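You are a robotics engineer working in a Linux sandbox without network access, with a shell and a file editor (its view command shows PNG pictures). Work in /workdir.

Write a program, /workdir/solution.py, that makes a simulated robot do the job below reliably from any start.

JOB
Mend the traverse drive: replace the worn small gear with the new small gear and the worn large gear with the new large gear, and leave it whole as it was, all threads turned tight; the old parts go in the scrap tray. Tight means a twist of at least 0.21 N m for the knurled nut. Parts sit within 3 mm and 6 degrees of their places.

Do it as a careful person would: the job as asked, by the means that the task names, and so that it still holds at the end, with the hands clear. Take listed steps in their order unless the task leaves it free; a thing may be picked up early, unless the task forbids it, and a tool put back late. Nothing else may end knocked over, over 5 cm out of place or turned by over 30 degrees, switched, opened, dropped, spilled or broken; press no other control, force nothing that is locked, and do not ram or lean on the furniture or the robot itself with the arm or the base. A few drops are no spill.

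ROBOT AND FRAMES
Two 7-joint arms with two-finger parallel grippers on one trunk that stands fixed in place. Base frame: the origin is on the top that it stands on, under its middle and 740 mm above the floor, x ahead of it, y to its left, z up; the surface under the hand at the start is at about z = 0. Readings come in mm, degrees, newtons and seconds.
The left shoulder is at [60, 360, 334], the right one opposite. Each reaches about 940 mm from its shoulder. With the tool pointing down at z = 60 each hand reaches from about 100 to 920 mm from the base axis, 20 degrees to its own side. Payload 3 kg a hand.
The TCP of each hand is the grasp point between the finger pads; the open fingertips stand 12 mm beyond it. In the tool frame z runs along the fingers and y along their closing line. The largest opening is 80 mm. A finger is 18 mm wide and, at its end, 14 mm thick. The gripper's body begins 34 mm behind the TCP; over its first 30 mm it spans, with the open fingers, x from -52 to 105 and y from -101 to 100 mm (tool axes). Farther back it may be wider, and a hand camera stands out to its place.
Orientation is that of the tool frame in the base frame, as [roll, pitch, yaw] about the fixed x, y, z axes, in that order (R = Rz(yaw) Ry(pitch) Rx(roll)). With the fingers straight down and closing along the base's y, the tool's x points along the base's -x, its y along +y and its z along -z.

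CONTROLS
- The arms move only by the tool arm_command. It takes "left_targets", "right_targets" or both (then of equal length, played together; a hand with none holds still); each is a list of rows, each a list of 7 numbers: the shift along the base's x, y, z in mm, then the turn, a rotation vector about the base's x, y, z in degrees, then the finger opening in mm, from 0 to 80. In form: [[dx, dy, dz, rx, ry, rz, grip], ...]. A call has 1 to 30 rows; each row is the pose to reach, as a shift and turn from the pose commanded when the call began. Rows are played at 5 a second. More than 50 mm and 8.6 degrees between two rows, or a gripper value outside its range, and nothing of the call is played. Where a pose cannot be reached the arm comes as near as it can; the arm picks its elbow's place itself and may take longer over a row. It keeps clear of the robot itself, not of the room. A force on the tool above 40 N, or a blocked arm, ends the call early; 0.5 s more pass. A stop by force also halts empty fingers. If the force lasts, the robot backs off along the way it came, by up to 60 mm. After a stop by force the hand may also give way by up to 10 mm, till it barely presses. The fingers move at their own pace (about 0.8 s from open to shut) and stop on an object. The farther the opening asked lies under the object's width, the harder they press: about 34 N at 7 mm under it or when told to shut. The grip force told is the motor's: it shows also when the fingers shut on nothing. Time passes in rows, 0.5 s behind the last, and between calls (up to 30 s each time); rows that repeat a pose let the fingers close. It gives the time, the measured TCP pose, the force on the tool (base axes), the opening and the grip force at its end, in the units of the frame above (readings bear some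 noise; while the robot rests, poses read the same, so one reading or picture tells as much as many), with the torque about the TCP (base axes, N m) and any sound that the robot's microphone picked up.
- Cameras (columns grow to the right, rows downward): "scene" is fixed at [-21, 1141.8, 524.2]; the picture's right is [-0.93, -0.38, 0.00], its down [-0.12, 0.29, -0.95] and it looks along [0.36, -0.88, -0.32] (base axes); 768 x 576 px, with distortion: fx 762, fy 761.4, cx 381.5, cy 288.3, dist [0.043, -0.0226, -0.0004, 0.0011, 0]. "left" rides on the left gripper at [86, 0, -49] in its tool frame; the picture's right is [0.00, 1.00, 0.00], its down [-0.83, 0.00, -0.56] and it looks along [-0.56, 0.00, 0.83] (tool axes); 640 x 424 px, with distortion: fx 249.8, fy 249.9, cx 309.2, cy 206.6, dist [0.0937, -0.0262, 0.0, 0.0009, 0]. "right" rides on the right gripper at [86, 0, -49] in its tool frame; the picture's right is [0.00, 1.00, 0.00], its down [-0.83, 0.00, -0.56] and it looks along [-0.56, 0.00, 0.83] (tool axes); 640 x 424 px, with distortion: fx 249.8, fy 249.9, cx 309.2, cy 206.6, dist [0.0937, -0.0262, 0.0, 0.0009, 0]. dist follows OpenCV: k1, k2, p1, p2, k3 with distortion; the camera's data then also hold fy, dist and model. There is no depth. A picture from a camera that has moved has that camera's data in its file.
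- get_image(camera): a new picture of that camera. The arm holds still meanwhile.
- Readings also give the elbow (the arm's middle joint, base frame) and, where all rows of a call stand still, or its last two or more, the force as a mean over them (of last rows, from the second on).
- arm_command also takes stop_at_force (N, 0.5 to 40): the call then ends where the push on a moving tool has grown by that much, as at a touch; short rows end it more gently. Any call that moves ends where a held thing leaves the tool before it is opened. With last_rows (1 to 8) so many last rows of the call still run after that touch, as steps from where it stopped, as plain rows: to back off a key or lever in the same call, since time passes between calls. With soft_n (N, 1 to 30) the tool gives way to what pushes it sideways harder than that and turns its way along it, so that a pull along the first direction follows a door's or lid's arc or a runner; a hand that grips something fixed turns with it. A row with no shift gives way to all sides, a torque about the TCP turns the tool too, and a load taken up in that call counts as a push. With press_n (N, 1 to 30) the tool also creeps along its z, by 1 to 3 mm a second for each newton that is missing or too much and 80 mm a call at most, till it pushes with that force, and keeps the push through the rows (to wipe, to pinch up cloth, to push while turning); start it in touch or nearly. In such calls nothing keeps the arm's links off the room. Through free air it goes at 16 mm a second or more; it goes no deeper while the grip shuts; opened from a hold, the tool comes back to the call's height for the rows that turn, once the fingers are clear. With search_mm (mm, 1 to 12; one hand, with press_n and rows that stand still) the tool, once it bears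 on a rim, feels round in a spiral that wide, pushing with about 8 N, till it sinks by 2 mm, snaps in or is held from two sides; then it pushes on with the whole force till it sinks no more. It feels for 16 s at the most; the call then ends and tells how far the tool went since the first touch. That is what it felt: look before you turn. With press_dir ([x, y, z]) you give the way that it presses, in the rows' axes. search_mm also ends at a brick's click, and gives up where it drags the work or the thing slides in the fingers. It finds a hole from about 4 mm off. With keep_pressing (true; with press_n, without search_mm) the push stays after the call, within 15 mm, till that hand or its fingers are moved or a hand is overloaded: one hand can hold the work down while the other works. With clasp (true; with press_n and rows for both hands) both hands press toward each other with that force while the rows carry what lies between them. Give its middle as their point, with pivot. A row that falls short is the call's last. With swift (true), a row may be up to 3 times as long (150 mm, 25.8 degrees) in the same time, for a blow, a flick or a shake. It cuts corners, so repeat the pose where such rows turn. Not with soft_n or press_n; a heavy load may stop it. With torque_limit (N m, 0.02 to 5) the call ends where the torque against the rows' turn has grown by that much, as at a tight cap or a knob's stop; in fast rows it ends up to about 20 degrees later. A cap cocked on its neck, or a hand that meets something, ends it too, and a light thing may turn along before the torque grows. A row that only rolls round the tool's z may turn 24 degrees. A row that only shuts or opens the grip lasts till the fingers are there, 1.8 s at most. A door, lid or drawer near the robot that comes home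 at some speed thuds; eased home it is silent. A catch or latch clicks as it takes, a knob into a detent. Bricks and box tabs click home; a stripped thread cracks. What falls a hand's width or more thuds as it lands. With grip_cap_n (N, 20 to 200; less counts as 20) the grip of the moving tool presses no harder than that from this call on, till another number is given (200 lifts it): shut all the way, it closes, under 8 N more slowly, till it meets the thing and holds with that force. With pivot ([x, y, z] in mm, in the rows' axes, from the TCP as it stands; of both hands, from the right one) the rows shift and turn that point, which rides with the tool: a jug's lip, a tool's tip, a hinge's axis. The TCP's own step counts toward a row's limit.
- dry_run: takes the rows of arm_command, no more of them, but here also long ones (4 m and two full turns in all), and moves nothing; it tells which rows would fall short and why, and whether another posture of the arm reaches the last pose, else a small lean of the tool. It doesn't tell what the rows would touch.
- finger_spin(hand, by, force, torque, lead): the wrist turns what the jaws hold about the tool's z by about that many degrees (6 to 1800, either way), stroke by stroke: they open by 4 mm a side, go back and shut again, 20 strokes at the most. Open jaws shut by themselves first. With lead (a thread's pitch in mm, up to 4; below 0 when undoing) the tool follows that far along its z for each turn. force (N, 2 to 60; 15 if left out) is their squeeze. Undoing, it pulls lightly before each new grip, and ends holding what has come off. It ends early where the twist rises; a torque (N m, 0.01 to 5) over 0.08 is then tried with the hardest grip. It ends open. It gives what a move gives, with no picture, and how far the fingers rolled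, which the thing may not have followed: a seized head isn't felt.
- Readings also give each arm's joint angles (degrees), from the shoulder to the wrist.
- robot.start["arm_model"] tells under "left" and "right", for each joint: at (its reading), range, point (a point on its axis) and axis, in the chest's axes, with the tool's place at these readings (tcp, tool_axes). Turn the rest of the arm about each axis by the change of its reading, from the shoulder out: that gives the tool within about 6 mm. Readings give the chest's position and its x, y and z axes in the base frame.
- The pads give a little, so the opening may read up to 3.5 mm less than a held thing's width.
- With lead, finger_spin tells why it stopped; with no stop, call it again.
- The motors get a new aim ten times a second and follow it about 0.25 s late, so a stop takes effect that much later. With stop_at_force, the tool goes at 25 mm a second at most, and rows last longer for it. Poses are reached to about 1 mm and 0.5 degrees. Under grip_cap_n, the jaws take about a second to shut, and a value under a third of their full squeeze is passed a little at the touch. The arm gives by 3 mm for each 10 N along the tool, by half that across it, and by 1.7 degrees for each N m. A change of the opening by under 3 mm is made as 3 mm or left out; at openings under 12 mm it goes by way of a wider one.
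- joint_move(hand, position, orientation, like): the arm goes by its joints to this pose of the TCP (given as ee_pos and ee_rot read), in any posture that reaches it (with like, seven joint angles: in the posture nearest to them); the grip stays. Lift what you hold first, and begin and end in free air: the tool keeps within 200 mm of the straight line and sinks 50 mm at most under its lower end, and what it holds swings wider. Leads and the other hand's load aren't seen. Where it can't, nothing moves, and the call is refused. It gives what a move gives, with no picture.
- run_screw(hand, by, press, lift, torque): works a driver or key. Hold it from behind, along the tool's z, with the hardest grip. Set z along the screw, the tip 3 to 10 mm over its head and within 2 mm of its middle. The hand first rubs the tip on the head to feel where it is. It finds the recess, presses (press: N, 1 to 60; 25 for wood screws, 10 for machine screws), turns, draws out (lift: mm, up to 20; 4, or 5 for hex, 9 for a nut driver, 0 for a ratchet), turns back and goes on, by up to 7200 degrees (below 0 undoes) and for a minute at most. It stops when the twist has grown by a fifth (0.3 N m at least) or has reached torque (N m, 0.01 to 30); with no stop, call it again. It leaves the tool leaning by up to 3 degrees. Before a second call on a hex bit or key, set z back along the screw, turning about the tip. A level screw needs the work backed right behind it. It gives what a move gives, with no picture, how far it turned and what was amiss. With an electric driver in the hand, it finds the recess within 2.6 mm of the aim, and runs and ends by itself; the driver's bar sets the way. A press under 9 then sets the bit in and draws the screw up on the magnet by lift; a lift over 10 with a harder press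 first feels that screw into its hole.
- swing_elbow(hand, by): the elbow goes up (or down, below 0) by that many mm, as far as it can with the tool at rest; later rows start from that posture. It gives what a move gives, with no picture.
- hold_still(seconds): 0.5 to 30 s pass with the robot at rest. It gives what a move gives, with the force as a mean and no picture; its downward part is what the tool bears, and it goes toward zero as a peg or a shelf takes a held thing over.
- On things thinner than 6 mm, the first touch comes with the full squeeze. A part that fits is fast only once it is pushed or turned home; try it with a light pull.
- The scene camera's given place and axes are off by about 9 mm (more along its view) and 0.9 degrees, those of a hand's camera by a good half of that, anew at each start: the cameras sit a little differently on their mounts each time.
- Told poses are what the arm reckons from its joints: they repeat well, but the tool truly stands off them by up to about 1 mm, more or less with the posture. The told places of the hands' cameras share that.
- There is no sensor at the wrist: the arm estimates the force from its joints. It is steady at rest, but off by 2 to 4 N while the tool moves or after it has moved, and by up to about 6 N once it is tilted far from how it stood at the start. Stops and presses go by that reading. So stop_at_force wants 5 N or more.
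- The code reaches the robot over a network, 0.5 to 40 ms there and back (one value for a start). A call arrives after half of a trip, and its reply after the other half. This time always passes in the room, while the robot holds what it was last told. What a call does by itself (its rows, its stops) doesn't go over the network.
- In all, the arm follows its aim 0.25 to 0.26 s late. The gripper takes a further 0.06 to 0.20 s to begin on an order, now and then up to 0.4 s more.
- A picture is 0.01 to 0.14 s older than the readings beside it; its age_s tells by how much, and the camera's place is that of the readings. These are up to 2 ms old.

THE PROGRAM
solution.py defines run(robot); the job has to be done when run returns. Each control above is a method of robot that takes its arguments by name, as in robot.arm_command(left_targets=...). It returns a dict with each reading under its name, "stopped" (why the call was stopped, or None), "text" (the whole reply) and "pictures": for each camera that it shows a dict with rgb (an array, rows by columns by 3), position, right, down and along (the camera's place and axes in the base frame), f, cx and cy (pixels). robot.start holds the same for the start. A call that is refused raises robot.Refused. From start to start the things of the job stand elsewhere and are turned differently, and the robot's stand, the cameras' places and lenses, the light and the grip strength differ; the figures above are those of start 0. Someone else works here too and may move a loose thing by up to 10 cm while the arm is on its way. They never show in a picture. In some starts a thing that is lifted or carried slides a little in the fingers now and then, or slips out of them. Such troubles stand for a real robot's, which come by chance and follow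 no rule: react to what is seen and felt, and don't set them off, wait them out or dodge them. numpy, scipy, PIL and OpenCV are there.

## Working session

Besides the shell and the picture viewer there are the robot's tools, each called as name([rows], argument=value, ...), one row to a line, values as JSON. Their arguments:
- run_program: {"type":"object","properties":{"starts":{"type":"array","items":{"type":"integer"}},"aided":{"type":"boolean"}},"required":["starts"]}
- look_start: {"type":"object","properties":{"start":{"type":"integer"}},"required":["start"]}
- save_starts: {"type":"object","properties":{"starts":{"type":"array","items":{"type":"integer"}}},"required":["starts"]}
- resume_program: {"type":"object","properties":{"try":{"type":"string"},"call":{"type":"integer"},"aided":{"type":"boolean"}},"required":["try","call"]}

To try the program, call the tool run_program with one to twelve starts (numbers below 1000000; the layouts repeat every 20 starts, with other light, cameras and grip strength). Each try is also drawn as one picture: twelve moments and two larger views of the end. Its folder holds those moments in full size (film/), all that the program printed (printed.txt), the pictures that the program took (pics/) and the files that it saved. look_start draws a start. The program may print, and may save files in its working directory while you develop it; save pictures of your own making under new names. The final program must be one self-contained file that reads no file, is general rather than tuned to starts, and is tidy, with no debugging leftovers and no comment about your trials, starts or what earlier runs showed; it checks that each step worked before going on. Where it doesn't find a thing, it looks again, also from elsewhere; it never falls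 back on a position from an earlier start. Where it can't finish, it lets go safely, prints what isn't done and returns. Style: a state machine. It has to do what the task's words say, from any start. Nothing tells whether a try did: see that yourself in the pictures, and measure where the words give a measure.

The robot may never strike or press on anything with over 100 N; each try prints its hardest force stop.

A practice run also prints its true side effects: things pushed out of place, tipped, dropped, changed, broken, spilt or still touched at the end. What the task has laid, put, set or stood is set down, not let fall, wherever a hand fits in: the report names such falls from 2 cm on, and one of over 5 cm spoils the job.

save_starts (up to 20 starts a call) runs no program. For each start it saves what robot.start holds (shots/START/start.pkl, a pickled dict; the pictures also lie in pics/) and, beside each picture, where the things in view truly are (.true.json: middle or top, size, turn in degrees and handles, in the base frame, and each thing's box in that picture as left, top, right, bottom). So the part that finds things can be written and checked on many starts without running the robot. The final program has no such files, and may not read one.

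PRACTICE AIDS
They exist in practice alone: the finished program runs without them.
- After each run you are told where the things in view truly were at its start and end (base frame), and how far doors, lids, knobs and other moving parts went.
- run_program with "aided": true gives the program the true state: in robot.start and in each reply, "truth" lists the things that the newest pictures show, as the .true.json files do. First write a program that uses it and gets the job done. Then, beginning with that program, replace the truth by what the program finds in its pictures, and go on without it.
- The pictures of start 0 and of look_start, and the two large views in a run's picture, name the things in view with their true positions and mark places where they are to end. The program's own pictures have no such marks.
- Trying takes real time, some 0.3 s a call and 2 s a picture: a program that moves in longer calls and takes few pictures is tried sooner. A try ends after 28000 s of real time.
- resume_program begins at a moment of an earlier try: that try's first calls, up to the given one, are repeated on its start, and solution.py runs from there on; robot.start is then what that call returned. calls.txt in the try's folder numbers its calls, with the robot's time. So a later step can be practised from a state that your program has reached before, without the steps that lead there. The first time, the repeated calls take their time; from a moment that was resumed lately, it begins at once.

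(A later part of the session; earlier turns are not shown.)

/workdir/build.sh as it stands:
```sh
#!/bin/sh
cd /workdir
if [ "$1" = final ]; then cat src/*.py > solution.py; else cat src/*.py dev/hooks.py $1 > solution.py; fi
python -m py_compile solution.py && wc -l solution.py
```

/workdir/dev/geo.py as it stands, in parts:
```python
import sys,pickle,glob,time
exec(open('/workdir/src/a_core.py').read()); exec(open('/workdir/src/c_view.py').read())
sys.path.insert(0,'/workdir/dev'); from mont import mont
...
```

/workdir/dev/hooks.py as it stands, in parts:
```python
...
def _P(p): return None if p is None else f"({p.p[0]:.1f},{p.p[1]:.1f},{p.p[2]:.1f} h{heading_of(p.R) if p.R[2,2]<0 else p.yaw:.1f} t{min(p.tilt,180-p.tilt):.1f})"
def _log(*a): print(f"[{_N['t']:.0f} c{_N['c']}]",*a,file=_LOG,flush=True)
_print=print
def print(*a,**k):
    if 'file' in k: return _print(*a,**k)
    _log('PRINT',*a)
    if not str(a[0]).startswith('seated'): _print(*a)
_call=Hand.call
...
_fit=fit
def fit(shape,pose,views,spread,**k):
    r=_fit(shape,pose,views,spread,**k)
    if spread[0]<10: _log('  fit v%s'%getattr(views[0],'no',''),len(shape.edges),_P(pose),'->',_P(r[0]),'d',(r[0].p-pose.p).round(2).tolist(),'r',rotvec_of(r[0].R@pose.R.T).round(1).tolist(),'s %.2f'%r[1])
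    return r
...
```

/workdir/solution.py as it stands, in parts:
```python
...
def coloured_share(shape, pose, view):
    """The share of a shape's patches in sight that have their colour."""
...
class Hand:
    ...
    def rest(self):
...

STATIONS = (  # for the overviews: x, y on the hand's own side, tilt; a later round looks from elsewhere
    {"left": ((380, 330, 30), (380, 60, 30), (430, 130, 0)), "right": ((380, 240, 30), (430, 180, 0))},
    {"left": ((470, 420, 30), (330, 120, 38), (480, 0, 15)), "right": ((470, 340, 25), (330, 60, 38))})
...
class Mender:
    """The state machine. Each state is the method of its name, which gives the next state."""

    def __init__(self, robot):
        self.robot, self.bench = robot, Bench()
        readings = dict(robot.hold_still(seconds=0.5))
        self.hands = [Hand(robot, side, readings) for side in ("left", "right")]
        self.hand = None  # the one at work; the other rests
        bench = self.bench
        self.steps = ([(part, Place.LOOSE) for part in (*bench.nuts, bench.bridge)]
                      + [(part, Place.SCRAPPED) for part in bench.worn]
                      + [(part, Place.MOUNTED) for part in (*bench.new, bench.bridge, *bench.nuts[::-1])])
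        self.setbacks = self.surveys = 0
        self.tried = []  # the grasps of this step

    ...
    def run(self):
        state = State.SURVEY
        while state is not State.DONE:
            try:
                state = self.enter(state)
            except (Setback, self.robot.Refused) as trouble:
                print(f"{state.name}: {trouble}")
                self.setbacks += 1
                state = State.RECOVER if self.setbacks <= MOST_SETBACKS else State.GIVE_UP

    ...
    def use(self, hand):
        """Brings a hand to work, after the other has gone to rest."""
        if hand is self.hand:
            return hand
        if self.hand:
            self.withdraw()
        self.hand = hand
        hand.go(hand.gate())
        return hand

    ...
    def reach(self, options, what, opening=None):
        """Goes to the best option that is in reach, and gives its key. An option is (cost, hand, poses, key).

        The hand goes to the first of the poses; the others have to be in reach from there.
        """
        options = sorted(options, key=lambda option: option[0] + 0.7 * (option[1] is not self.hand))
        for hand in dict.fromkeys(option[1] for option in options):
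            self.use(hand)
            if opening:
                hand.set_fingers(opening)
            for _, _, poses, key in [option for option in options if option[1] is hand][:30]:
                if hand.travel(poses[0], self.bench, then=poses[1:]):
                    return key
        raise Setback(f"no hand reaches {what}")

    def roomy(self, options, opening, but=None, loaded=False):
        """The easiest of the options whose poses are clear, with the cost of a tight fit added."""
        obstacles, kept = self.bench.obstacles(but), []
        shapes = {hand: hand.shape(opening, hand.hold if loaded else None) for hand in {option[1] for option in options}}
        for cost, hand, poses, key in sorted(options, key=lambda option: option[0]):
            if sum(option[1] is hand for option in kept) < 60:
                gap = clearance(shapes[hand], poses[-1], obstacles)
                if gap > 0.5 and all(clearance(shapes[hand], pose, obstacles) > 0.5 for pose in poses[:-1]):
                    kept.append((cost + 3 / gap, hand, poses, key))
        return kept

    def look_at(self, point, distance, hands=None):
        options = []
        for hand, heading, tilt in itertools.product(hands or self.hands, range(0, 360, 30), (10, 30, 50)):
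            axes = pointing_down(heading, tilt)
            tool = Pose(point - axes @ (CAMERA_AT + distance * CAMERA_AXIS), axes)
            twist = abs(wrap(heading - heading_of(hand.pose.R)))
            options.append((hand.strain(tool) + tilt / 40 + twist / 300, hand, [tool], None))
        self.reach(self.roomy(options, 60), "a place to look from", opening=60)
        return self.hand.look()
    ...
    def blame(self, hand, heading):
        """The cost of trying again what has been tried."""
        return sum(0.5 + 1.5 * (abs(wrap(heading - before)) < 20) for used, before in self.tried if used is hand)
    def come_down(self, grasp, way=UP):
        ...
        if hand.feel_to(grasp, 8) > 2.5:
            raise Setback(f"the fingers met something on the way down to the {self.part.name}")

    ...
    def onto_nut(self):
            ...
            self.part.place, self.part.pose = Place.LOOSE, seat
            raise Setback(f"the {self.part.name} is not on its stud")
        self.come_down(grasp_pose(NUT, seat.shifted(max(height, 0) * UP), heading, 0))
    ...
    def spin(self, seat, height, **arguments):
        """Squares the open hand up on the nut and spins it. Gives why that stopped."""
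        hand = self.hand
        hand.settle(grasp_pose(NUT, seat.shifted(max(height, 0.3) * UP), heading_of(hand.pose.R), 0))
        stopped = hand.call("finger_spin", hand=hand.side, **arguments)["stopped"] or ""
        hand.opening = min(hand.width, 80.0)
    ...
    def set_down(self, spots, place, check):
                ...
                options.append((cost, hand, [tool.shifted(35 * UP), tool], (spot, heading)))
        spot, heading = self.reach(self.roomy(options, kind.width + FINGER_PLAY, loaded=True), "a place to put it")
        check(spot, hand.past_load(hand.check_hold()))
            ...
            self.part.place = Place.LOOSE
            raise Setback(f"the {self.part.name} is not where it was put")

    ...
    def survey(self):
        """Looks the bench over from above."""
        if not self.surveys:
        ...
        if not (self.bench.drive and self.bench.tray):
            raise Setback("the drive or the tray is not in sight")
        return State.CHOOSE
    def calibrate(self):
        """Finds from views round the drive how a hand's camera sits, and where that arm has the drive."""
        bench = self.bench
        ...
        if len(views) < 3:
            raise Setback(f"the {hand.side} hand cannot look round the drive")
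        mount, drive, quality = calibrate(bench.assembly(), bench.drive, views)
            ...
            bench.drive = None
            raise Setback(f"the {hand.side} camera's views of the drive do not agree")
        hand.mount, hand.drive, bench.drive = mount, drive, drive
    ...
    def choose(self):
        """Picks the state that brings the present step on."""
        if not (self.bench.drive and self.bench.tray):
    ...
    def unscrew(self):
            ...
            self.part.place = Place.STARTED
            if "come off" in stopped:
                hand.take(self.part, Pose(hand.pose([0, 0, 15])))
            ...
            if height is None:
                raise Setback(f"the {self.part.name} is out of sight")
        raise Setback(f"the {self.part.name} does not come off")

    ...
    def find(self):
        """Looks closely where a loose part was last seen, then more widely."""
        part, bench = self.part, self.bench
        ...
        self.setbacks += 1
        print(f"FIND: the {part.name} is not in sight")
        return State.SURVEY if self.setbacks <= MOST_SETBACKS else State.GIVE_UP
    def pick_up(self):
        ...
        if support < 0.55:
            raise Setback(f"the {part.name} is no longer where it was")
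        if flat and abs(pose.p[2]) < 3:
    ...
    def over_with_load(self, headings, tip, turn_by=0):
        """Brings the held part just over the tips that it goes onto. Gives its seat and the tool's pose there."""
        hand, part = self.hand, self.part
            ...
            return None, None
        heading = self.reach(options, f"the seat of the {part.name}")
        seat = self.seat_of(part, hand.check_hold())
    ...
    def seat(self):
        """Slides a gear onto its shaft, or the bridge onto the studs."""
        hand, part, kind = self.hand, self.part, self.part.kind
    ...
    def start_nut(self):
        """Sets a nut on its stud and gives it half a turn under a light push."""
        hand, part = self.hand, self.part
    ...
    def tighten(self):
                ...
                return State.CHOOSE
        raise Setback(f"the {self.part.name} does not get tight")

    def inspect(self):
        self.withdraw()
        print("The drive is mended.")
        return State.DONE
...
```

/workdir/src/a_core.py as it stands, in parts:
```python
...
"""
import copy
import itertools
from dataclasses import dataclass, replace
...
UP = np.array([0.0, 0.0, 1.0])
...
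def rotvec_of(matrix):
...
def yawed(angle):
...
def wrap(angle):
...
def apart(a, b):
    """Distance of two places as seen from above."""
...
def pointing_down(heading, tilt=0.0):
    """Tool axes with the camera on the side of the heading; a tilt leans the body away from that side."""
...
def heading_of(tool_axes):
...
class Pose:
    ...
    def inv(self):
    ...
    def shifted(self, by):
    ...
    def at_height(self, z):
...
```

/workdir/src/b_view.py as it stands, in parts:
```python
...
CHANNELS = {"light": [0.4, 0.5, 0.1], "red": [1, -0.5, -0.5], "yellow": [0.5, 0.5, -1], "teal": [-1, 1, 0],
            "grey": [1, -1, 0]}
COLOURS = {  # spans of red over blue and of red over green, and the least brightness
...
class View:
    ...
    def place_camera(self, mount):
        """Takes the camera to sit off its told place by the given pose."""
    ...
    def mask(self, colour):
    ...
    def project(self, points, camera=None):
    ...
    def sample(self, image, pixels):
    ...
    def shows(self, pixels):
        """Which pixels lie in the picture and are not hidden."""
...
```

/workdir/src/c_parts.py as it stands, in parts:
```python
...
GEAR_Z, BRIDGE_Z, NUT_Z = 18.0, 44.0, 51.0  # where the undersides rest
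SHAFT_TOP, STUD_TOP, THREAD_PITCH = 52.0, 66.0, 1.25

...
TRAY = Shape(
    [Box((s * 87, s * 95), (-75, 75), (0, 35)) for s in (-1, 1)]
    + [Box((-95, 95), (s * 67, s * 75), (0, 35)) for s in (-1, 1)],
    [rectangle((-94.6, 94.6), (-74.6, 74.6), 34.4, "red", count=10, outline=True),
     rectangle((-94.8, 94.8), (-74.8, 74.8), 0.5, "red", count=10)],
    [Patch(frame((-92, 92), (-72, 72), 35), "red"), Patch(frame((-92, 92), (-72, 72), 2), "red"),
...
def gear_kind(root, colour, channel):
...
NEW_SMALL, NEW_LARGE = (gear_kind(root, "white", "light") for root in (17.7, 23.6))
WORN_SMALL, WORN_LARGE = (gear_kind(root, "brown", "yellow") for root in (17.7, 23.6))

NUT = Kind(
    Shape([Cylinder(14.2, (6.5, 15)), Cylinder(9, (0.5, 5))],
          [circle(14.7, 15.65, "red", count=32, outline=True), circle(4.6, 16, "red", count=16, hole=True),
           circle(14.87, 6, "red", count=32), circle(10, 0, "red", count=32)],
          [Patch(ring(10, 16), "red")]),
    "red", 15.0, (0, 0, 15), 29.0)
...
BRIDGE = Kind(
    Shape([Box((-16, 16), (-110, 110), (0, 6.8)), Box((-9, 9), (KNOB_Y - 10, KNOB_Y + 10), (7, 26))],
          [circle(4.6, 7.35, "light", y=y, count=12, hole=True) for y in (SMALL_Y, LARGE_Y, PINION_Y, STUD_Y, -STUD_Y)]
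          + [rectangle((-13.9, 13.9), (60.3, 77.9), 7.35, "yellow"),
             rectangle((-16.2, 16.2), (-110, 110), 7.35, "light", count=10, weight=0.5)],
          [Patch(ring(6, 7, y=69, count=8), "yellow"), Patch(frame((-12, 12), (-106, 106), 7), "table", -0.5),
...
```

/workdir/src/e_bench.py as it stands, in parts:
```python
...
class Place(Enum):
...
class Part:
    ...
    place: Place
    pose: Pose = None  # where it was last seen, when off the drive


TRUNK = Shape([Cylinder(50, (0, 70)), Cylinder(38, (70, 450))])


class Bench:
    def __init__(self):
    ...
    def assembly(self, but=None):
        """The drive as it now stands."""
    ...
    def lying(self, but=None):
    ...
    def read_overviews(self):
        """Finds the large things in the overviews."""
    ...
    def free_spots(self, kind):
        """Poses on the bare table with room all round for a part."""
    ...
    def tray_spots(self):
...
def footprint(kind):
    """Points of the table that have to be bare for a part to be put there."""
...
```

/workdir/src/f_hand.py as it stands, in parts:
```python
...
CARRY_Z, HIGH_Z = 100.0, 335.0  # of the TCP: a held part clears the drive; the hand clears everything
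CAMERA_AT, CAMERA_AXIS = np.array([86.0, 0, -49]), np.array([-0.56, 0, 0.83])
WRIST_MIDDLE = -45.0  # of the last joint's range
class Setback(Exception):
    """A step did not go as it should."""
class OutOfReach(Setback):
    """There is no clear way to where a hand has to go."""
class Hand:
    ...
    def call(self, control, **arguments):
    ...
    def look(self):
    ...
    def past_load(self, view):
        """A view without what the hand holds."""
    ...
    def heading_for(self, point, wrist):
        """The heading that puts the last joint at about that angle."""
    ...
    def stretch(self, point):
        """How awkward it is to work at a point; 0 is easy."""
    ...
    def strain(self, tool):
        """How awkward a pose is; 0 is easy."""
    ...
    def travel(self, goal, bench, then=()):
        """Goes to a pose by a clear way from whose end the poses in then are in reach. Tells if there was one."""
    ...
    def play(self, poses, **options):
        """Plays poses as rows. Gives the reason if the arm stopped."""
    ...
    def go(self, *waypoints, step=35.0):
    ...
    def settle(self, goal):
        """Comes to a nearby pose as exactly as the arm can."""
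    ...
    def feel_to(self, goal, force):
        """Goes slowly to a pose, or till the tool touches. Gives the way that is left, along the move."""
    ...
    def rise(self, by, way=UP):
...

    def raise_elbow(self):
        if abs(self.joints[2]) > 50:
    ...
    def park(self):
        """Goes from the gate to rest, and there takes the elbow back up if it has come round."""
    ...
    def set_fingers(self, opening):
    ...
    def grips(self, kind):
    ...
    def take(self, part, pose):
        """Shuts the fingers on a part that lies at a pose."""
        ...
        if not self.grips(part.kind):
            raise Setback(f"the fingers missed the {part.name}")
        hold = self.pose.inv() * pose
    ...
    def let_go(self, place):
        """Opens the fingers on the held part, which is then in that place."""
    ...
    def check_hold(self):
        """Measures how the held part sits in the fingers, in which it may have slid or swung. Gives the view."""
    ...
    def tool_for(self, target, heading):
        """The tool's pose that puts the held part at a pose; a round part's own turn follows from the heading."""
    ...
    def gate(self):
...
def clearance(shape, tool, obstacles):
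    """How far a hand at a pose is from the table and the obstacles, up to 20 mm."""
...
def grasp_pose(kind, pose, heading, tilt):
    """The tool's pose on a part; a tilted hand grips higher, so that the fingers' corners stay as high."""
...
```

View /workdir/pics/m.png

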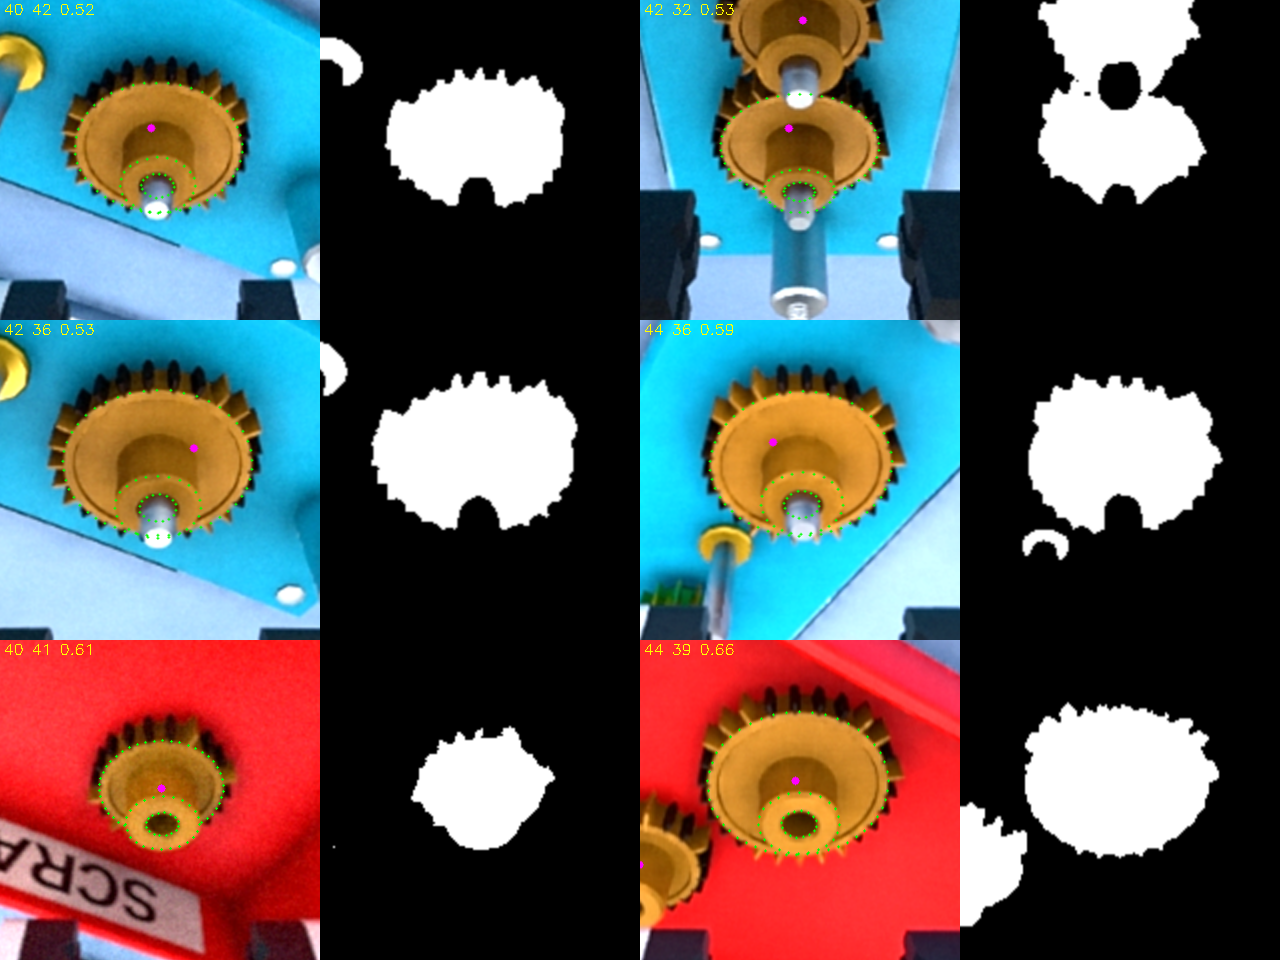

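```bash
cd /workdir; python - <<'E'
def sub(f,a,b,n=1):
    s=open(f).read(); assert s.count(a)>=1,(f,a[:60]); open(f,'w').write(s.replace(a,b) if n==0 else s.replace(a,b,n))
sub('src/b_view.py','''            "grey": [1, -1, 0]}''','''            "grey": [1, -1, 0], "brown": [1.2, 1.2, -1.8]}''')
sub('src/c_parts.py','gear_kind(root, "brown", "yellow")','gear_kind(root, "brown", "brown")')
sub('src/a_core.py','import copy\n','import contextlib\nimport copy\n')
E
python dev/t9.py | grep -v "^tray" | cut -c1-100 | grep -E "z16|^4"
cat > src/g_job.py <<'E'
# ---------------------------------------------------------------- the job

HOVER = 45.0  # from which a hand comes down on a part
TIGHT_TORQUE = 0.3  # N m
MOST_SETBACKS = 10  # for one step

STATIONS = (  # for the overviews: x, y on the hand's own side, tilt; a later round looks from elsewhere
    {"left": ((380, 330, 30), (380, 60, 30), (430, 130, 0)), "right": ((380, 240, 30), (430, 180, 0))},
    {"left": ((470, 420, 30), (330, 120, 38), (480, 0, 15)), "right": ((470, 340, 25), (330, 60, 38))})


class State(Enum):
    SURVEY = auto()
    CALIBRATE = auto()
    CHOOSE = auto()
    UNSCREW = auto()
    PULL_OFF = auto()
    FIND = auto()
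    PICK_UP = auto()
    PUT_ASIDE = auto()
    SCRAP = auto()
    SEAT = auto()
    START_NUT = auto()
    CHECK_SEAT = auto()
    TIGHTEN = auto()
    INSPECT = auto()
    RECOVER = auto()
    GIVE_UP = auto()
    DONE = auto()


class Mender:
    """The state machine. Each state is the method of its name, which gives the next state."""

    def __init__(self, robot):
        self.robot, self.bench = robot, Bench()
        readings = dict(robot.hold_still(seconds=0.5))
        self.hands = [Hand(robot, side, readings) for side in ("left", "right")]
        self.hand = None  # the one at work; the other rests
        bench = self.bench
        self.steps = ([(part, Place.LOOSE) for part in (*bench.nuts, bench.bridge)]
                      + [(part, Place.SCRAPPED) for part in bench.worn]
                      + [(part, Place.MOUNTED) for part in (*bench.new, bench.bridge, *bench.nuts[::-1])])
        self.setbacks = self.surveys = self.inspections = 0
        self.overviews = []  # each with the hand that took it
        self.tried = []  # the grasps of this step

    @property
    def part(self):
        return self.steps[0][0]

    def run(self):
        state = State.SURVEY
        while state is not State.DONE:
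            try:
                state = self.enter(state)
            except (Setback, self.robot.Refused) as trouble:
                print(f"{state.name}: {trouble}")
                self.setbacks += 1
                state = State.RECOVER if self.setbacks <= MOST_SETBACKS else State.GIVE_UP

    def enter(self, state):
        return getattr(self, state.name.lower())()

    # Shared moves.

    def use(self, hand):
        """Brings a hand to work, after the other has gone to rest."""
        if hand is not self.hand:
            self.withdraw()
            self.hand = hand
            hand.go(hand.gate())
        return hand

    def withdraw(self):
        hand = self.hand
        if hand:
            if hand.pose.p[2] > 280 or not hand.travel(hand.gate(), self.bench):
                hand.go(hand.pose.at_height(HIGH_Z), hand.gate())
            hand.park()
            self.hand = None

    def reach(self, options, what, opening=None):
        """Goes to the best option that is in reach, and gives its key. An option is (cost, hand, poses, key).

        The hand goes to the first of the poses; the others have to be in reach from there.
        """
        options = sorted(options, key=lambda option: option[0] + 0.7 * (option[1] is not self.hand))
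        for hand in dict.fromkeys(option[1] for option in options):
            self.use(hand)
            if opening:
                hand.set_fingers(opening)
            for _, _, poses, key in [option for option in options if option[1] is hand][:30]:
                if hand.travel(poses[0], self.bench, then=poses[1:]):
                    return key
        raise OutOfReach(f"no hand reaches {what}")

    def roomy(self, options, opening, but=None, loaded=False):
        """The easiest of the options whose poses are clear, with the cost of a tight fit added."""
        obstacles, kept = self.bench.obstacles(but), []
        shapes = {hand: hand.shape(opening, hand.hold if loaded else None) for hand in self.hands}
        for cost, hand, poses, key in sorted(options, key=lambda option: option[0]):
            if sum(option[1] is hand for option in kept) < 60:
                gap = clearance(shapes[hand], poses[-1], obstacles)
                if gap > 0.5 and all(clearance(shapes[hand], pose, obstacles) > 0.5 for pose in poses[:-1]):
                    kept.append((cost + 3 / gap, hand, poses, key))
        return kept

    def blame(self, hand, heading):
        """The cost of trying again what has been tried."""
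        return sum(0.5 + 1.5 * (abs(wrap(heading - before)) < 20) for used, before in self.tried if used is hand)

    def look_at(self, point, distance, best_tilt=10):
        options = []
        for hand, heading, tilt in itertools.product(self.hands, range(0, 360, 30), (10, 30, 50)):
            axes = pointing_down(heading, tilt)
            tool = Pose(point - axes @ (CAMERA_AT + distance * CAMERA_AXIS), axes)
            twist = abs(wrap(heading - heading_of(hand.pose.R)))
            options.append((hand.strain(tool) + abs(tilt - best_tilt) / 40 + twist / 300, hand, [tool], None))
        self.reach(self.roomy(options, 60), "a place to look from", opening=60)
        return self.hand.look()

    def seat_in(self, view):
        """The pose of the part's seat, with the drive's place checked in a view from close by."""
        hand = self.hand
        drive, support = fit(self.bench.assembly(), hand.drive, [hand.past_load(view)], (0.4, 0.4, 0, 0, 0, 0.15))
        return (drive if support > 0.4 and apart(drive.p, hand.drive.p) < 2.5 else hand.drive) * self.part.seat

    def height_over(self, seat, view, guesses):
        """How far above its seat a view shows the part on its shaft or studs, or None."""
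        shape = self.part.kind.shape
        pose, support = best_fit(shape, [seat.shifted(z * UP) for z in guesses], [view], (0.3, 0.3, 4, 0, 0, 0), 4.5)
        return pose.p[2] - seat.p[2] if support > 0.42 and coloured_share(shape, pose, view) > 0.5 else None

    def go_astray(self, near, why):
        self.part.place, self.part.pose = Place.ASTRAY, near
        raise Setback(f"the {self.part.name} {why}")

    def over_seat(self, hands, headings):
        """Brings an open hand over the part on the drive. Gives the heading."""
        part, options = self.part, []
        for hand, heading in itertools.product(hands, headings):
            tool = grasp_pose(part.kind, hand.drive * part.seat, heading, 0)
            cost = hand.strain(tool) + (hand.stretch(self.bench.tray.p) / 3 if part in self.bench.worn else 0)
            options.append((cost + self.blame(hand, heading), hand, [tool.shifted(HOVER * UP), tool], heading))
        heading = self.reach(self.roomy(options, part.kind.opening, but=part), f"the {part.name}", part.kind.opening)
        self.tried.append((self.hand, heading))
        return heading

    def come_down(self, grasp, way=UP):
        hand = self.hand
        hand.settle(grasp.shifted(way * ((hand.pose.p - grasp.p) @ way)))
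        if hand.feel_to(grasp, 8) > 2.5:
            raise Setback(f"the fingers met something on the way down to the {self.part.name}")

    def onto_nut(self, wound):
        """Brings the open fingers round the nut on its stud, with the wrist wound that far from its middle.

        Gives the tool's pose on the nut when that is home, and how far above that the nut stands.
        """
        hand = min(self.hands, key=lambda hand: hand.stretch((hand.drive * self.part.seat).p))
        middle = hand.heading_for((hand.drive * self.part.seat).p, WRIST_MIDDLE)
        heading = self.over_seat([hand], [middle + wound + more for more in (0, -25, 25)])
        view = hand.look()
        seat = self.seat_in(view)
        height = self.height_over(seat, view, (0, 4, 8))
        if height is None:
            self.go_astray(seat, "is not on its stud")
        home = grasp_pose(NUT, seat, heading, 0)
        self.come_down(home.shifted(max(height, 0) * UP))
        return home, height

    def spin(self, home, height, **arguments):
        """Squares the open hand up on the nut and spins it. Gives why that stopped."""
        hand = self.hand
        hand.set_fingers(max(hand.opening, NUT.width + 8))
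        hand.settle(home.shifted(max(height, 0.3) * UP))
        stopped = hand.call("finger_spin", hand=hand.side, **arguments)["stopped"] or ""
        hand.opening = min(hand.width, 80.0)
        self.part.place = Place.STARTED
        return stopped

    def nut_height(self, home, before):
        """How far above its seat the nut stands after a spin."""
        hand = self.hand
        height = self.height_over(Pose(home.p - NUT.grip), hand.look(), (hand.pose.p[2] - home.p[2], before))
        if height is None:
            raise Setback(f"the {self.part.name} is out of sight")
        return height

    def set_down(self, spots, place, is_free):
        """Puts the held part down at the best of the spots; is_free(spot, view) checks that from close by."""
        hand, part, kind = self.hand, self.part, self.part.kind
        hand.check_hold()
        options = []
        for spot in sorted(spots, key=lambda spot: self.spot_cost(spot, place))[:25]:
            for heading in range(0, 360, 30) if kind.is_round else (0,):
                tool = hand.tool_for(spot, heading)
                twist = abs(wrap(heading_of(tool.R) - heading_of(hand.pose.R)))
                cost = self.spot_cost(spot, place) + hand.strain(tool) + twist / 200
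                options.append((cost, hand, [tool.shifted(35 * UP), tool], (spot, heading)))
        spot, heading = self.reach(self.roomy(options, kind.opening, loaded=True), "a place to put it")
        if not is_free(spot, hand.past_load(hand.check_hold())):
            raise Setback(f"the place for the {part.name} is not as it was")
        tool = hand.tool_for(spot, heading)
        hand.settle(tool.at_height(hand.pose.p[2]))
        if hand.feel_to(tool.shifted(-4 * UP), 6) > 11:
            self.bench.taken_spots.append(spot(footprint(kind)))
            raise Setback(f"the {part.name} met something on the way down")
        hand.let_go(place)
        part.pose = Pose([*part.pose.p[:2], spot.p[2]], spot.R)
        hand.rise(HOVER)
        if coloured_share(kind.shape, part.pose, hand.look()) < 0.5:
            self.go_astray(part.pose, "is not where it was put")

    def spot_cost(self, spot, place):
        cost = self.hand.stretch(spot.p) + apart(spot.p, self.hand.pose.p) / 200
        if place is Place.LOOSE:
            return cost + apart(spot.p, self.bench.drive.p) / 200
        return cost + sum(max(75 - apart(spot.p, other.pose.p), 0) / 20 for other in self.bench.lying())

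    def over_with_load(self, headings, turn_by=0):
        """Brings the held part just over the tips that it goes onto. Gives its seat and the tool's pose there."""
        hand, part = self.hand, self.part
        above = part.tip + 10 - part.seat.p[2]
        options = []
        for heading in headings:
            poses = [hand.tool_for((hand.drive * part.seat).shifted(z * UP), heading + twist)
                     for z, twist in ((above, 0), (above / 2, turn_by / 2), (0, turn_by))]
            options.append((hand.strain(poses[0]), hand, poses, heading))
        heading = self.reach(self.roomy(options, part.kind.opening), f"the seat of the {part.name}")
        seat = self.seat_in(hand.check_hold())
        home = hand.tool_for(seat, heading)
        hand.settle(home.shifted(above * UP))
        return seat, home

    # The states.

    def survey(self):
        """Looks the bench over from above."""
        if not self.surveys:
            for hand in self.hands:
                hand.go(hand.pose.at_height(max(hand.pose.p[2], HIGH_Z)))
            for self.hand in sorted(self.hands, key=lambda hand: -hand.sign * hand.pose.p[1]):
                self.withdraw()
        stations, self.surveys = STATIONS[self.surveys % len(STATIONS)], self.surveys + 1
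        overviews = []
        for hand in sorted(self.hands, key=lambda hand: hand is not self.hand):
            self.use(hand)
            if hand.pose.p[2] < 280 and not hand.travel(hand.gate(), self.bench):
                hand.go(hand.pose.at_height(HIGH_Z))
            for x, y, tilt in stations[hand.side]:
                hand.opening = 80.0
                hand.go(Pose([x, y * hand.sign, 305], pointing_down(180, tilt)))
                overviews.append((hand, hand.look()))
        self.overviews, self.bench.overviews = overviews, [view for _, view in overviews]
        self.bench.read_overviews()
        if not (self.bench.drive and self.bench.tray):
            raise Setback("the drive or the tray is not in sight")
        return State.CHOOSE

    def calibrate(self):
        """Finds from views round the drive how a hand's camera sits, and where that arm has the drive."""
        bench = self.bench
        hand = self.use(min((hand for hand in self.hands if not hand.drive), key=lambda hand: hand is not self.hand))
        views = []
        for wrist, along, z in ((55, 55, 135), (55, -55, 135), (-35, 0, 170), (-125, 0, 150)):
            axes = pointing_down(hand.heading_for(bench.drive.p, wrist), 10)
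            if hand.travel(Pose(bench.drive([0, along, z + 5 * self.setbacks]) - 12 * axes[:, 0], axes), bench):
                views.append(hand.look())
        if len(views) < 3:
            raise Setback(f"the {hand.side} hand cannot look round the drive")
        mount, drive, quality = calibrate(bench.assembly(), bench.drive, views)
        if quality < 0.5:
            bench.drive = None
            raise Setback(f"the {hand.side} camera's views of the drive do not agree")
        hand.mount, hand.drive, bench.drive = mount, drive, drive
        for owner, view in self.overviews:
            view.place_camera(owner.mount)
        if all(hand.drive for hand in self.hands):
            bench.read_overviews()
            for gear in bench.new:
                gear.pose = next(iter(bench.spot(gear, bench.overviews, 0.8)), None)
        return State.CHOOSE

    def choose(self):
        """Picks the state that brings the present step on."""
        if not (self.bench.drive and self.bench.tray):
            return State.PUT_ASIDE if self.hand and self.hand.part else State.SURVEY
        if not all(hand.drive for hand in self.hands):
            return State.CALIBRATE
        while self.steps and self.part.place is self.steps[0][1]:
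            self.steps.pop(0)
            self.setbacks, self.tried = 0, []
        if not self.steps:
            return State.INSPECT
        part, goal = self.steps[0]
        if part.place is Place.ASTRAY and part.pose and apart(part.pose.p, (self.bench.drive * part.seat).p) < 8:
            return State.CHECK_SEAT
        if part.place in (Place.LOOSE, Place.ASTRAY):
            return State.FIND
        if part.place is Place.HELD:
            fitting = State.START_NUT if part.kind is NUT else State.SEAT
            return {Place.LOOSE: State.PUT_ASIDE, Place.SCRAPPED: State.SCRAP, Place.MOUNTED: fitting}[goal]
        if goal is Place.MOUNTED:
            return State.TIGHTEN
        return State.UNSCREW if part.kind is NUT else State.PULL_OFF

    def unscrew(self):
        home, height = self.onto_nut(-90)
        hand = self.hand
        for _ in range(7):
            if "come off" in self.spin(home, height, by=-1800, force=30, torque=1.0, lead=-THREAD_PITCH):
                hand.take(self.part, Pose(hand.pose(NUT.grip)))
                hand.rise(25)
                return State.CHOOSE
            height = self.nut_height(home, height)
        raise Setback(f"the {self.part.name} does not come off")

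    def pull_off(self):
        part = self.part
        heading = self.over_seat(self.hands, range(0, 360, 15) if part.kind.is_round else (0, 180))
        hand = self.hand
        seat = self.seat_in(hand.look())
        self.come_down(grasp_pose(part.kind, seat, heading, 0))
        hand.take(part, seat)
        hand.rise(part.tip + 12 - seat.p[2])
        return State.CHOOSE

    def find(self):
        """Looks closely where a loose part was last seen, then more widely."""
        part, bench = self.part, self.bench
        guess = part.pose or next(iter(bench.spot(part, bench.overviews, 0.6)), None)
        for distance in (180, 330, 180) if guess else ():
            point = guess(part.kind.grip) - 10 * UP
            seen = bench.spot(part, [self.look_at(point, distance)], 0.7)
            if seen:
                guess = part.pose = min(seen, key=lambda pose: apart(pose.p, guess.p))
                if distance == 180 and apart(guess(part.kind.grip), point) < 60:
                    return State.PICK_UP
        part.pose = None
        self.setbacks += 1
        print(f"FIND: the {part.name} is not in sight")
        return State.SURVEY if self.setbacks <= MOST_SETBACKS else State.GIVE_UP

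    def pick_up(self):
        part, kind = self.part, self.part.kind
        goal = self.bench.tray if part in self.bench.worn else self.bench.drive * part.seat
        options = []
        for hand, heading, tilt in itertools.product(self.hands, range(0, 360, 15) if kind.is_round else (0, 180),
                                                     (0, 15, -15, 30, -30, 42, 52)):
            tool = grasp_pose(kind, part.pose, heading, tilt)
            cost = (hand.strain(tool) / (1 + abs(tilt) / 15) + hand.stretch(goal.p) / 2 + self.blame(hand, heading)
                    + (4 + abs(tilt) / 12 if tilt else 0))
            options.append((cost, hand, [tool.shifted(HOVER * part.pose.axis), tool], (heading, tilt)))
        heading, tilt = self.reach(self.roomy(options, kind.opening, but=part), f"the {part.name}", kind.opening)
        hand = self.hand
        self.tried.append((hand, heading))
        flat = part.pose.tilt < 5
        seed = Pose(part.pose.p, yawed(part.pose.yaw)) if flat else part.pose
        lean = 0 if flat else 3
        pose, support = fit(kind.shape, seed, [hand.look()], (3, 3, 1.5, lean, lean, 0 if kind.is_round else 2), slide=9)
        if support < 0.55:
            raise Setback(f"the {part.name} is no longer where it was")
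        if flat and abs(pose.p[2]) < 3:
            pose = pose.at_height(0.0)
        part.pose = pose
        self.come_down(grasp_pose(kind, pose, heading, tilt), pose.axis)
        hand.take(part, pose)
        hand.rise(30, pose.axis)
        hand.check_hold()
        return State.PUT_ASIDE if tilt and part not in self.bench.worn else State.CHOOSE

    def put_aside(self):
        def is_free(spot, view):
            points = spot(footprint(self.part.kind))
            pixels = view.project(points)
            bare = view.sample(view.mask("table"), pixels)[view.shows(pixels)]
            if len(bare) > 4 and bare.mean() < 0.85:
                self.bench.taken_spots.append(points)
                return False
            return True

        self.set_down(self.bench.free_spots(self.part.kind), Place.LOOSE, is_free)
        return State.CHOOSE

    def scrap(self):
        def is_free(_, view):
            tray, support = fit(TRAY, self.bench.tray, [view], (8, 8, 0, 0, 0, 4), slide=12)
            moved = apart(tray.p, self.bench.tray.p) > 8
            self.bench.tray = tray if support > 0.25 else None
            return self.bench.tray and not moved

        self.set_down(self.bench.tray_spots(), Place.SCRAPPED, is_free)
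        return State.CHOOSE

    def seat(self):
        """Slides a gear onto its shaft, or the bridge onto the studs."""
        hand, kind = self.hand, self.part.kind
        try:
            _, home = self.over_with_load(range(0, 360, 15) if kind.is_round else (0,))
        except OutOfReach:
            self.setbacks += 1
            return State.PUT_ASIDE
        for allowed in (2, 2, 5, 5, 5):
            gap = hand.feel_to(hand.pose.at_height(home.p[2] - 2), 8) - 2
            if gap < allowed:
                hand.let_go(Place.ASTRAY)
                hand.rise(HOVER + 10)
                return State.CHECK_SEAT
            if kind.is_round and gap < 15:
                hand.twist((4, 8, 12, 8, 4, 0, -4, -8, -12, -8, -4, 0), press_n=4)
            else:
                hand.play([hand.pose] * 2, press_n=10, search_mm=4)
        raise Setback(f"the {self.part.name} does not go home")

    def start_nut(self):
        """Sets a nut on its stud and gives it half a turn under a light push."""
        hand = self.hand
        middle = hand.heading_for((hand.drive * self.part.seat).p, WRIST_MIDDLE)
        try:
            seat, home = self.over_with_load([middle + 90 + more for more in (0, -20, 20)], turn_by=-180)
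        except OutOfReach:
            self.setbacks += 1
            return State.PUT_ASIDE

        def on_thread():
            hand.check_hold()
            return (hand.pose * hand.hold).p[2] - seat.p[2] < THREAD_LENGTH + 2.5

        hand.feel_to(home.shifted(4 * UP), 6)
        if not on_thread():
            hand.play([hand.pose] * 2, press_n=8, search_mm=3)
        if not on_thread():
            raise Setback(f"the {self.part.name} does not find its stud")
        hand.twist(np.arange(-7.5, -181, -7.5), press_n=5)
        hand.let_go(Place.STARTED)
        hand.rise(HOVER)
        return State.CHOOSE

    def check_seat(self):
        """Sees whether the part that a hand has just left, or lost, sits on the drive."""
        part, view = self.part, self.hand.look()
        seat = self.seat_in(view)
        height = self.height_over(seat, view, (0, 4, 8, 12))
        if height is None:
            height = self.height_over(seat, self.look_at(seat(part.kind.grip), 150), (0, 4, 8, 12))
        if height is None:
            self.setbacks += 1
            return State.FIND
        part.pose = seat.shifted(height * UP)
        if part.kind is not NUT and height > 2:
            self.setbacks += 1
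            return State.PICK_UP
        part.place = Place.STARTED if part.kind is NUT else Place.MOUNTED
        return State.CHOOSE

    def tighten(self):
        """Spins the nut down till it has twice stood the torque while seen to be home."""
        home, height = self.onto_nut(90)
        held = 0
        for _ in range(9):
            stopped = self.spin(home, height, by=1080, force=20, torque=TIGHT_TORQUE, lead=THREAD_PITCH)
            height = self.nut_height(home, height)
            held = held + 1 if "twist" in stopped and height < 1.2 else 0
            if held == 2:
                self.part.place = Place.MOUNTED
                self.hand.set_fingers(NUT.opening)
                self.hand.rise(HOVER)
                return State.CHOOSE
        raise Setback(f"the {self.part.name} does not get tight")

    def inspect(self):
        """Makes sure that the worn gears still lie in the tray."""
        self.inspections += 1
        if self.inspections > 3:
            print("Not confirmed: the worn gears in the tray.")
            return State.GIVE_UP
        view = self.look_at(self.bench.tray.p, 220, best_tilt=30)
        for gear in self.bench.worn:
            if coloured_share(gear.kind.shape, gear.pose, view) < 0.4:
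                gear.place = Place.ASTRAY
                self.steps.append((gear, Place.SCRAPPED))
        if self.steps:
            return State.CHOOSE
        self.withdraw()
        print("The drive is mended.")
        return State.DONE

    def recover(self):
        """Takes stock of what the hand holds, and backs it off."""
        hand = self.hand
        if hand:
            hand.call("hold_still", seconds=1.0)
            if hand.part and not hand.grips(hand.part.kind):
                hand.let_go(Place.ASTRAY)
                self.part.pose = Pose([*self.part.pose.p[:2], 0])
            if not hand.part:
                hand.set_fingers(max(hand.opening, NUT.opening if self.steps and self.part.kind is NUT else BRIDGE.opening))
            if hand.pose.p[2] < CARRY_Z:
                hand.rise(CARRY_Z - hand.pose.p[2])
        return State.CHOOSE

    def give_up(self):
        """Puts down what is held, clears the hands away and tells what is left."""
        for move in (self.recover, self.put_aside, self.unload, self.withdraw):
            if self.hand and (self.hand.part or move in (self.recover, self.withdraw)):
                with contextlib.suppress(Setback, self.robot.Refused):
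                    move()
        for part, goal in self.steps:
            print(f"Not done: the {part.name} is not {GOALS[goal]}.")
        return State.DONE

    def unload(self):
        """Sets the held part on whatever is under it."""
        hand = self.hand
        hand.feel_to(hand.pose.at_height(10.0), 6)
        hand.let_go(Place.ASTRAY)
        hand.rise(HOVER)


def run(robot):
    Mender(robot).run()
E
python - <<'E'
def sub(f,a,b,n=1):
    s=open(f).read(); assert s.count(a)>=1,(f,a[:60]); open(f,'w').write(s.replace(a,b) if n==0 else s.replace(a,b,n))
sub('src/g_job.py','''
STATIONS = (''','''GOALS = {Place.LOOSE: "taken off", Place.SCRAPPED: "in the scrap tray", Place.MOUNTED: "fitted"}

STATIONS = (''')
sub('src/c_parts.py','''SHAFT_TOP, STUD_TOP, THREAD_PITCH = 52.0, 66.0, 1.25''','''SHAFT_TOP, STUD_TOP = 52.0, 66.0
THREAD_PITCH, THREAD_LENGTH = 1.25, 8.5''')
sub('src/e_bench.py','''when off the drive
''','''when off the drive

    @property
    def tip(self):
        """The height of the shaft or the studs that it goes onto."""
        return STUD_TOP if self.seat.p[2] > GEAR_Z else SHAFT_TOP
''')
sub('src/f_hand.py','''    def raise_elbow(self):''','''    def twist(self, angles, **options):
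        """Turns the held part about the vertical through its middle, to one angle after the other."""
        now, axis = self.pose, Pose((self.pose * self.hold).p)
        self.play([axis * Pose(R=yawed(angle)) * axis.inv() * now for angle in angles], **options)

    def raise_elbow(self):''')
sub('dev/hooks.py','''    if not str(a[0]).startswith('seated'): _print(*a)''','''    _print(*a)''')
sub('dev/hooks.py','''def fit(shape,pose,views,spread,**k):
    r=_fit(shape,pose,views,spread,**k)
    if spread[0]<10:''','''_best=best_fit
def best_fit(shape,seeds,views,spread,slide):
    _N['quiet']=1; r=_best(shape,seeds,views,spread,slide); _N['quiet']=0; pose=seeds[0]
    _log('  best v%s'%getattr(views[0],'no',''),_P(pose),'d',(r[0].p-pose.p).round(2).tolist(),'r',rotvec_of(r[0].R@pose.R.T).round(1).tolist(),'s %.2f'%r[1])
    return r
def fit(shape,pose,views,spread,**k):
    r=_fit(shape,pose,views,spread,**k)
    if spread[0]<10 and not _N.get('quiet'):''')
E
./build.sh; python -m pyflakes solution.py 2>/dev/null | head; grep -E "finger" runs/015_start40/log.txt | cut -c1-330 | head -12
```

```text
40  033[0.1, 0.2, -0.1]1.2 034[-0.1, 0.3, -0.2]1.2 043[0.1, 0.1, -0.1]0.4 044[-0.1, -0.3, 0.1]0.1 04
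   041 worn small gear z16.0 [(np.float64(0.93), [-1.0, -0.0, 1.0], 0)]
   045 worn large gear z16.0 [(np.float64(0.92), [-1.0, 1.0, 0.0], 0)]
42  033[-0.1, 0.2, 0.3]1.5 034[-0.1, 0.1, -0.1]1.7 037[-0.3, 0.1, 0.4]1.3 038[-0.2, 0.3, -0.1]1.2 05
   035 worn small gear z16.0 [(np.float64(0.86), [-0.0, 0.0, -0.0], 0)]
   045 worn large gear z16.0 [(np.float64(0.88), [-0.0, 0.0, -0.0], 1)]
44  033[-0.1, 0.6, 0.3]1.2 034[0.1, 0.4, 0.3]1.0 037[0.2, 0.9, 0.2]1.0 038[0.1, 0.6, 0.5]1.1 042[0.1
   035 worn small gear z16.0 [(np.float64(0.9), [0.0, -0.0, 0.0], 1)]
   039 worn small gear z16.0 [(np.float64(0.94), [0.0, -0.0, 0.0], 1)]
   039 worn large gear z16.0 [(np.float64(0.86), [1.0, -0.0, -0.0], 1)]
1626 solution.py
[165 c64]    finger l 0 {'by': -1800, 'force': 30, 'torque': 1.0, 'lead': -1.25} (270.4,-23.8,69.7 h263.7 t0.8) F [-0.3, 4.4, -2.2] w 45.3 q [105, 19, -38, 146, 36, 22, 118] fingers rolled: -910.0 strokes: 6
[231 c69]    finger l 0 {'by': -1800, 'force': 30, 'torque': 1.0, 'lead': -1.25} (270.2,-24.2,72.5 h264.3 t0.4) F [-2.4, 3.3, -0.4] w 45.3 q [110, 20, -42, 146, 37, 22, 119] fingers rolled: -720.0 strokes: 5
[281 c74]    finger l 0 {'by': -1800, 'force': 30, 'torque': 1.0, 'lead': -1.25} (270.4,-23.7,78.3 h264.2 t0.2) F [-0.2, 3.0, -3.4] w 29.4 q [112, 19, -44, 146, 36, 22, 119] fingers rolled: -540.0 strokes: 4 stopped: it has come off its thread and is still held
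[396 c125]    finger r 0 {'by': -1800, 'force': 30, 'torque': 1.0, 'lead': -1.25} (269.8,163.7,69.3 h113.4 t0.3) F [1.2, -0.2, 1.2] w 45.0 q [10, 51, 58, 118, -61, 48, -186] fingers rolled: -900.0 strokes: 6
[474 c130]    finger r 0 {'by': -1800, 'force': 30, 'torque': 1.0, 'lead': -1.25} (269.7,164.0,71.9 h114.1 t0.4) F [0.8, -0.3, 0.4] w 45.0 q [12, 48, 56, 118, -58, 47, -189] fingers rolled: -900.0 strokes: 6
[522 c135]    finger r 0 {'by': -1800, 'force': 30, 'torque': 1.0, 'lead': -1.25} (269.9,163.4,79.1 h114.5 t0.5) F [-0.6, 0.5, 0.8] w 28.8 q [11, 46, 56, 119, -57, 46, -189] fingers rolled: -540.0 strokes: 4 stopped: it has come off its thread and is still held
[896 c369]    finger r 0 {'by': 1080, 'force': 20, 'torque': 0.3, 'lead': 1.25} (269.9,164.4,69.1 h112.4 t0.8) F [-0.3, 0.8, 0.4] w 44.3 q [94, 31, -25, 122, 24, 32, 118] fingers rolled: 1080.0 strokes: 7
[960 c374]    finger r 0 {'by': 1080, 'force': 20, 'torque': 0.3, 'lead': 1.25} (269.8,164.4,66.5 h112.3 t0.4) F [-0.1, 0.7, 2.4] w 44.3 q [94, 31, -24, 122, 25, 30, 118] fingers rolled: 900.0 strokes: 6
[984 c379]    finger r 0 {'by': 1080, 'force': 20, 'torque': 0.3, 'lead': 1.25} (269.8,164.1,66.5 h-72.9 t0.0) F [0.1, -0.7, 2.0] w 44.3 q [60, 28, 6, 123, -6, 28, -34] fingers rolled: 2.0 strokes: 2 stopped: the twist at the wrist rose to the torque asked for
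[1112 c424]    finger l 0 {'by': 1080, 'force': 20, 'torque': 0.3, 'lead': 1.25} (270.2,-24.0,70.3 h252.9 t0.2) F [0.0, 5.0, -3.3] w 45.9 q [-8, 34, 60, 143, -60, 34, -183] fingers rolled: 1080.0 strokes: 7
[1195 c429]    finger l 0 {'by': 1080, 'force': 20, 'torque': 0.3, 'lead': 1.25} (270.2,-24.1,66.4 h-49.7 t0.4) F [-0.5, 5.5, -4.5] w 45.0 q [0, 28, 53, 144, -52, 28, -131] fingers rolled: 861.0 strokes: 8 stopped: the twist at the wrist rose to the torque asked for
```

```bash
cd /workdir; python - <<'E'
def sub(f,a,b,n=1):
    s=open(f).read(); assert s.count(a)>=1,(f,a[:60]); open(f,'w').write(s.replace(a,b) if n==0 else s.replace(a,b,n))
g='src/g_job.py'
sub(g,'''                state = self.enter(state)
            except (Setback, self.robot.Refused) as trouble:
                print(f"{state.name}: {trouble}")
                self.setbacks += 1
                state = State.RECOVER if self.setbacks <= MOST_SETBACKS else State.GIVE_UP
''','''                state = self.enter(state if self.setbacks <= MOST_SETBACKS else State.GIVE_UP)
            except (Setback, self.robot.Refused) as trouble:
                state = self.set_back(trouble, State.RECOVER)
''')
sub(g,'''    # Shared moves.
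''','''    def set_back(self, why, state):
        """Notes what holds the step up, and gives the state that deals with it."""
        print(f"Held up: {why}.")
        self.setbacks += 1
        return state

    # Shared moves.
''')
sub(g,'''        self.setbacks += 1
        print(f"FIND: the {part.name} is not in sight")
        return State.SURVEY if self.setbacks <= MOST_SETBACKS else State.GIVE_UP
''','''        return self.set_back(f"the {part.name} is not in sight", State.SURVEY)
''')
sub(g,'''        return State.PUT_ASIDE if tilt and part not in self.bench.worn else State.CHOOSE
''','''        if tilt and part not in self.bench.worn:
            return self.set_back(f"the {part.name} is held aslant and has to be taken anew", State.PUT_ASIDE)
        return State.CHOOSE
''')
sub(g,'''        except OutOfReach:
            self.setbacks += 1
            return State.PUT_ASIDE
''','''        except OutOfReach as trouble:
            return self.set_back(trouble, State.PUT_ASIDE)
''',0)
sub(g,'''            self.setbacks += 1
            return State.FIND
''','''            return self.set_back(f"the {part.name} is not on the drive", State.FIND)
''')
sub(g,'''            self.setbacks += 1
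            return State.PICK_UP
''','''            return self.set_back(f"the {part.name} is not home", State.PICK_UP)
''')
sub(g,'''            if not hand.part:
                hand.set_fingers(max(hand.opening, NUT.opening if self.steps and self.part.kind is NUT else BRIDGE.opening))
''','''            if not hand.part and hand.width < NUT.width + 3:
                hand.set_fingers(hand.width + 16)
''')
E
./build.sh; cat > dev/sum.sh <<'E'
#!/bin/sh
# sum.sh RUN : per start, time, calls and printed lines
cd /workdir/runs
for d in $1_*; do echo "$d $(tail -1 $d/log.txt | cut -d']' -f1)] $(grep PRINT $d/log.txt | sed 's/PRINT //; s/Held up: //' | cut -c1-${2:-110} | tr '\n' ' ')"; grep -A12 Traceback $d/log.txt | tail -3; done
E
chmod +x dev/sum.sh
```

```text
1626 solution.py
```

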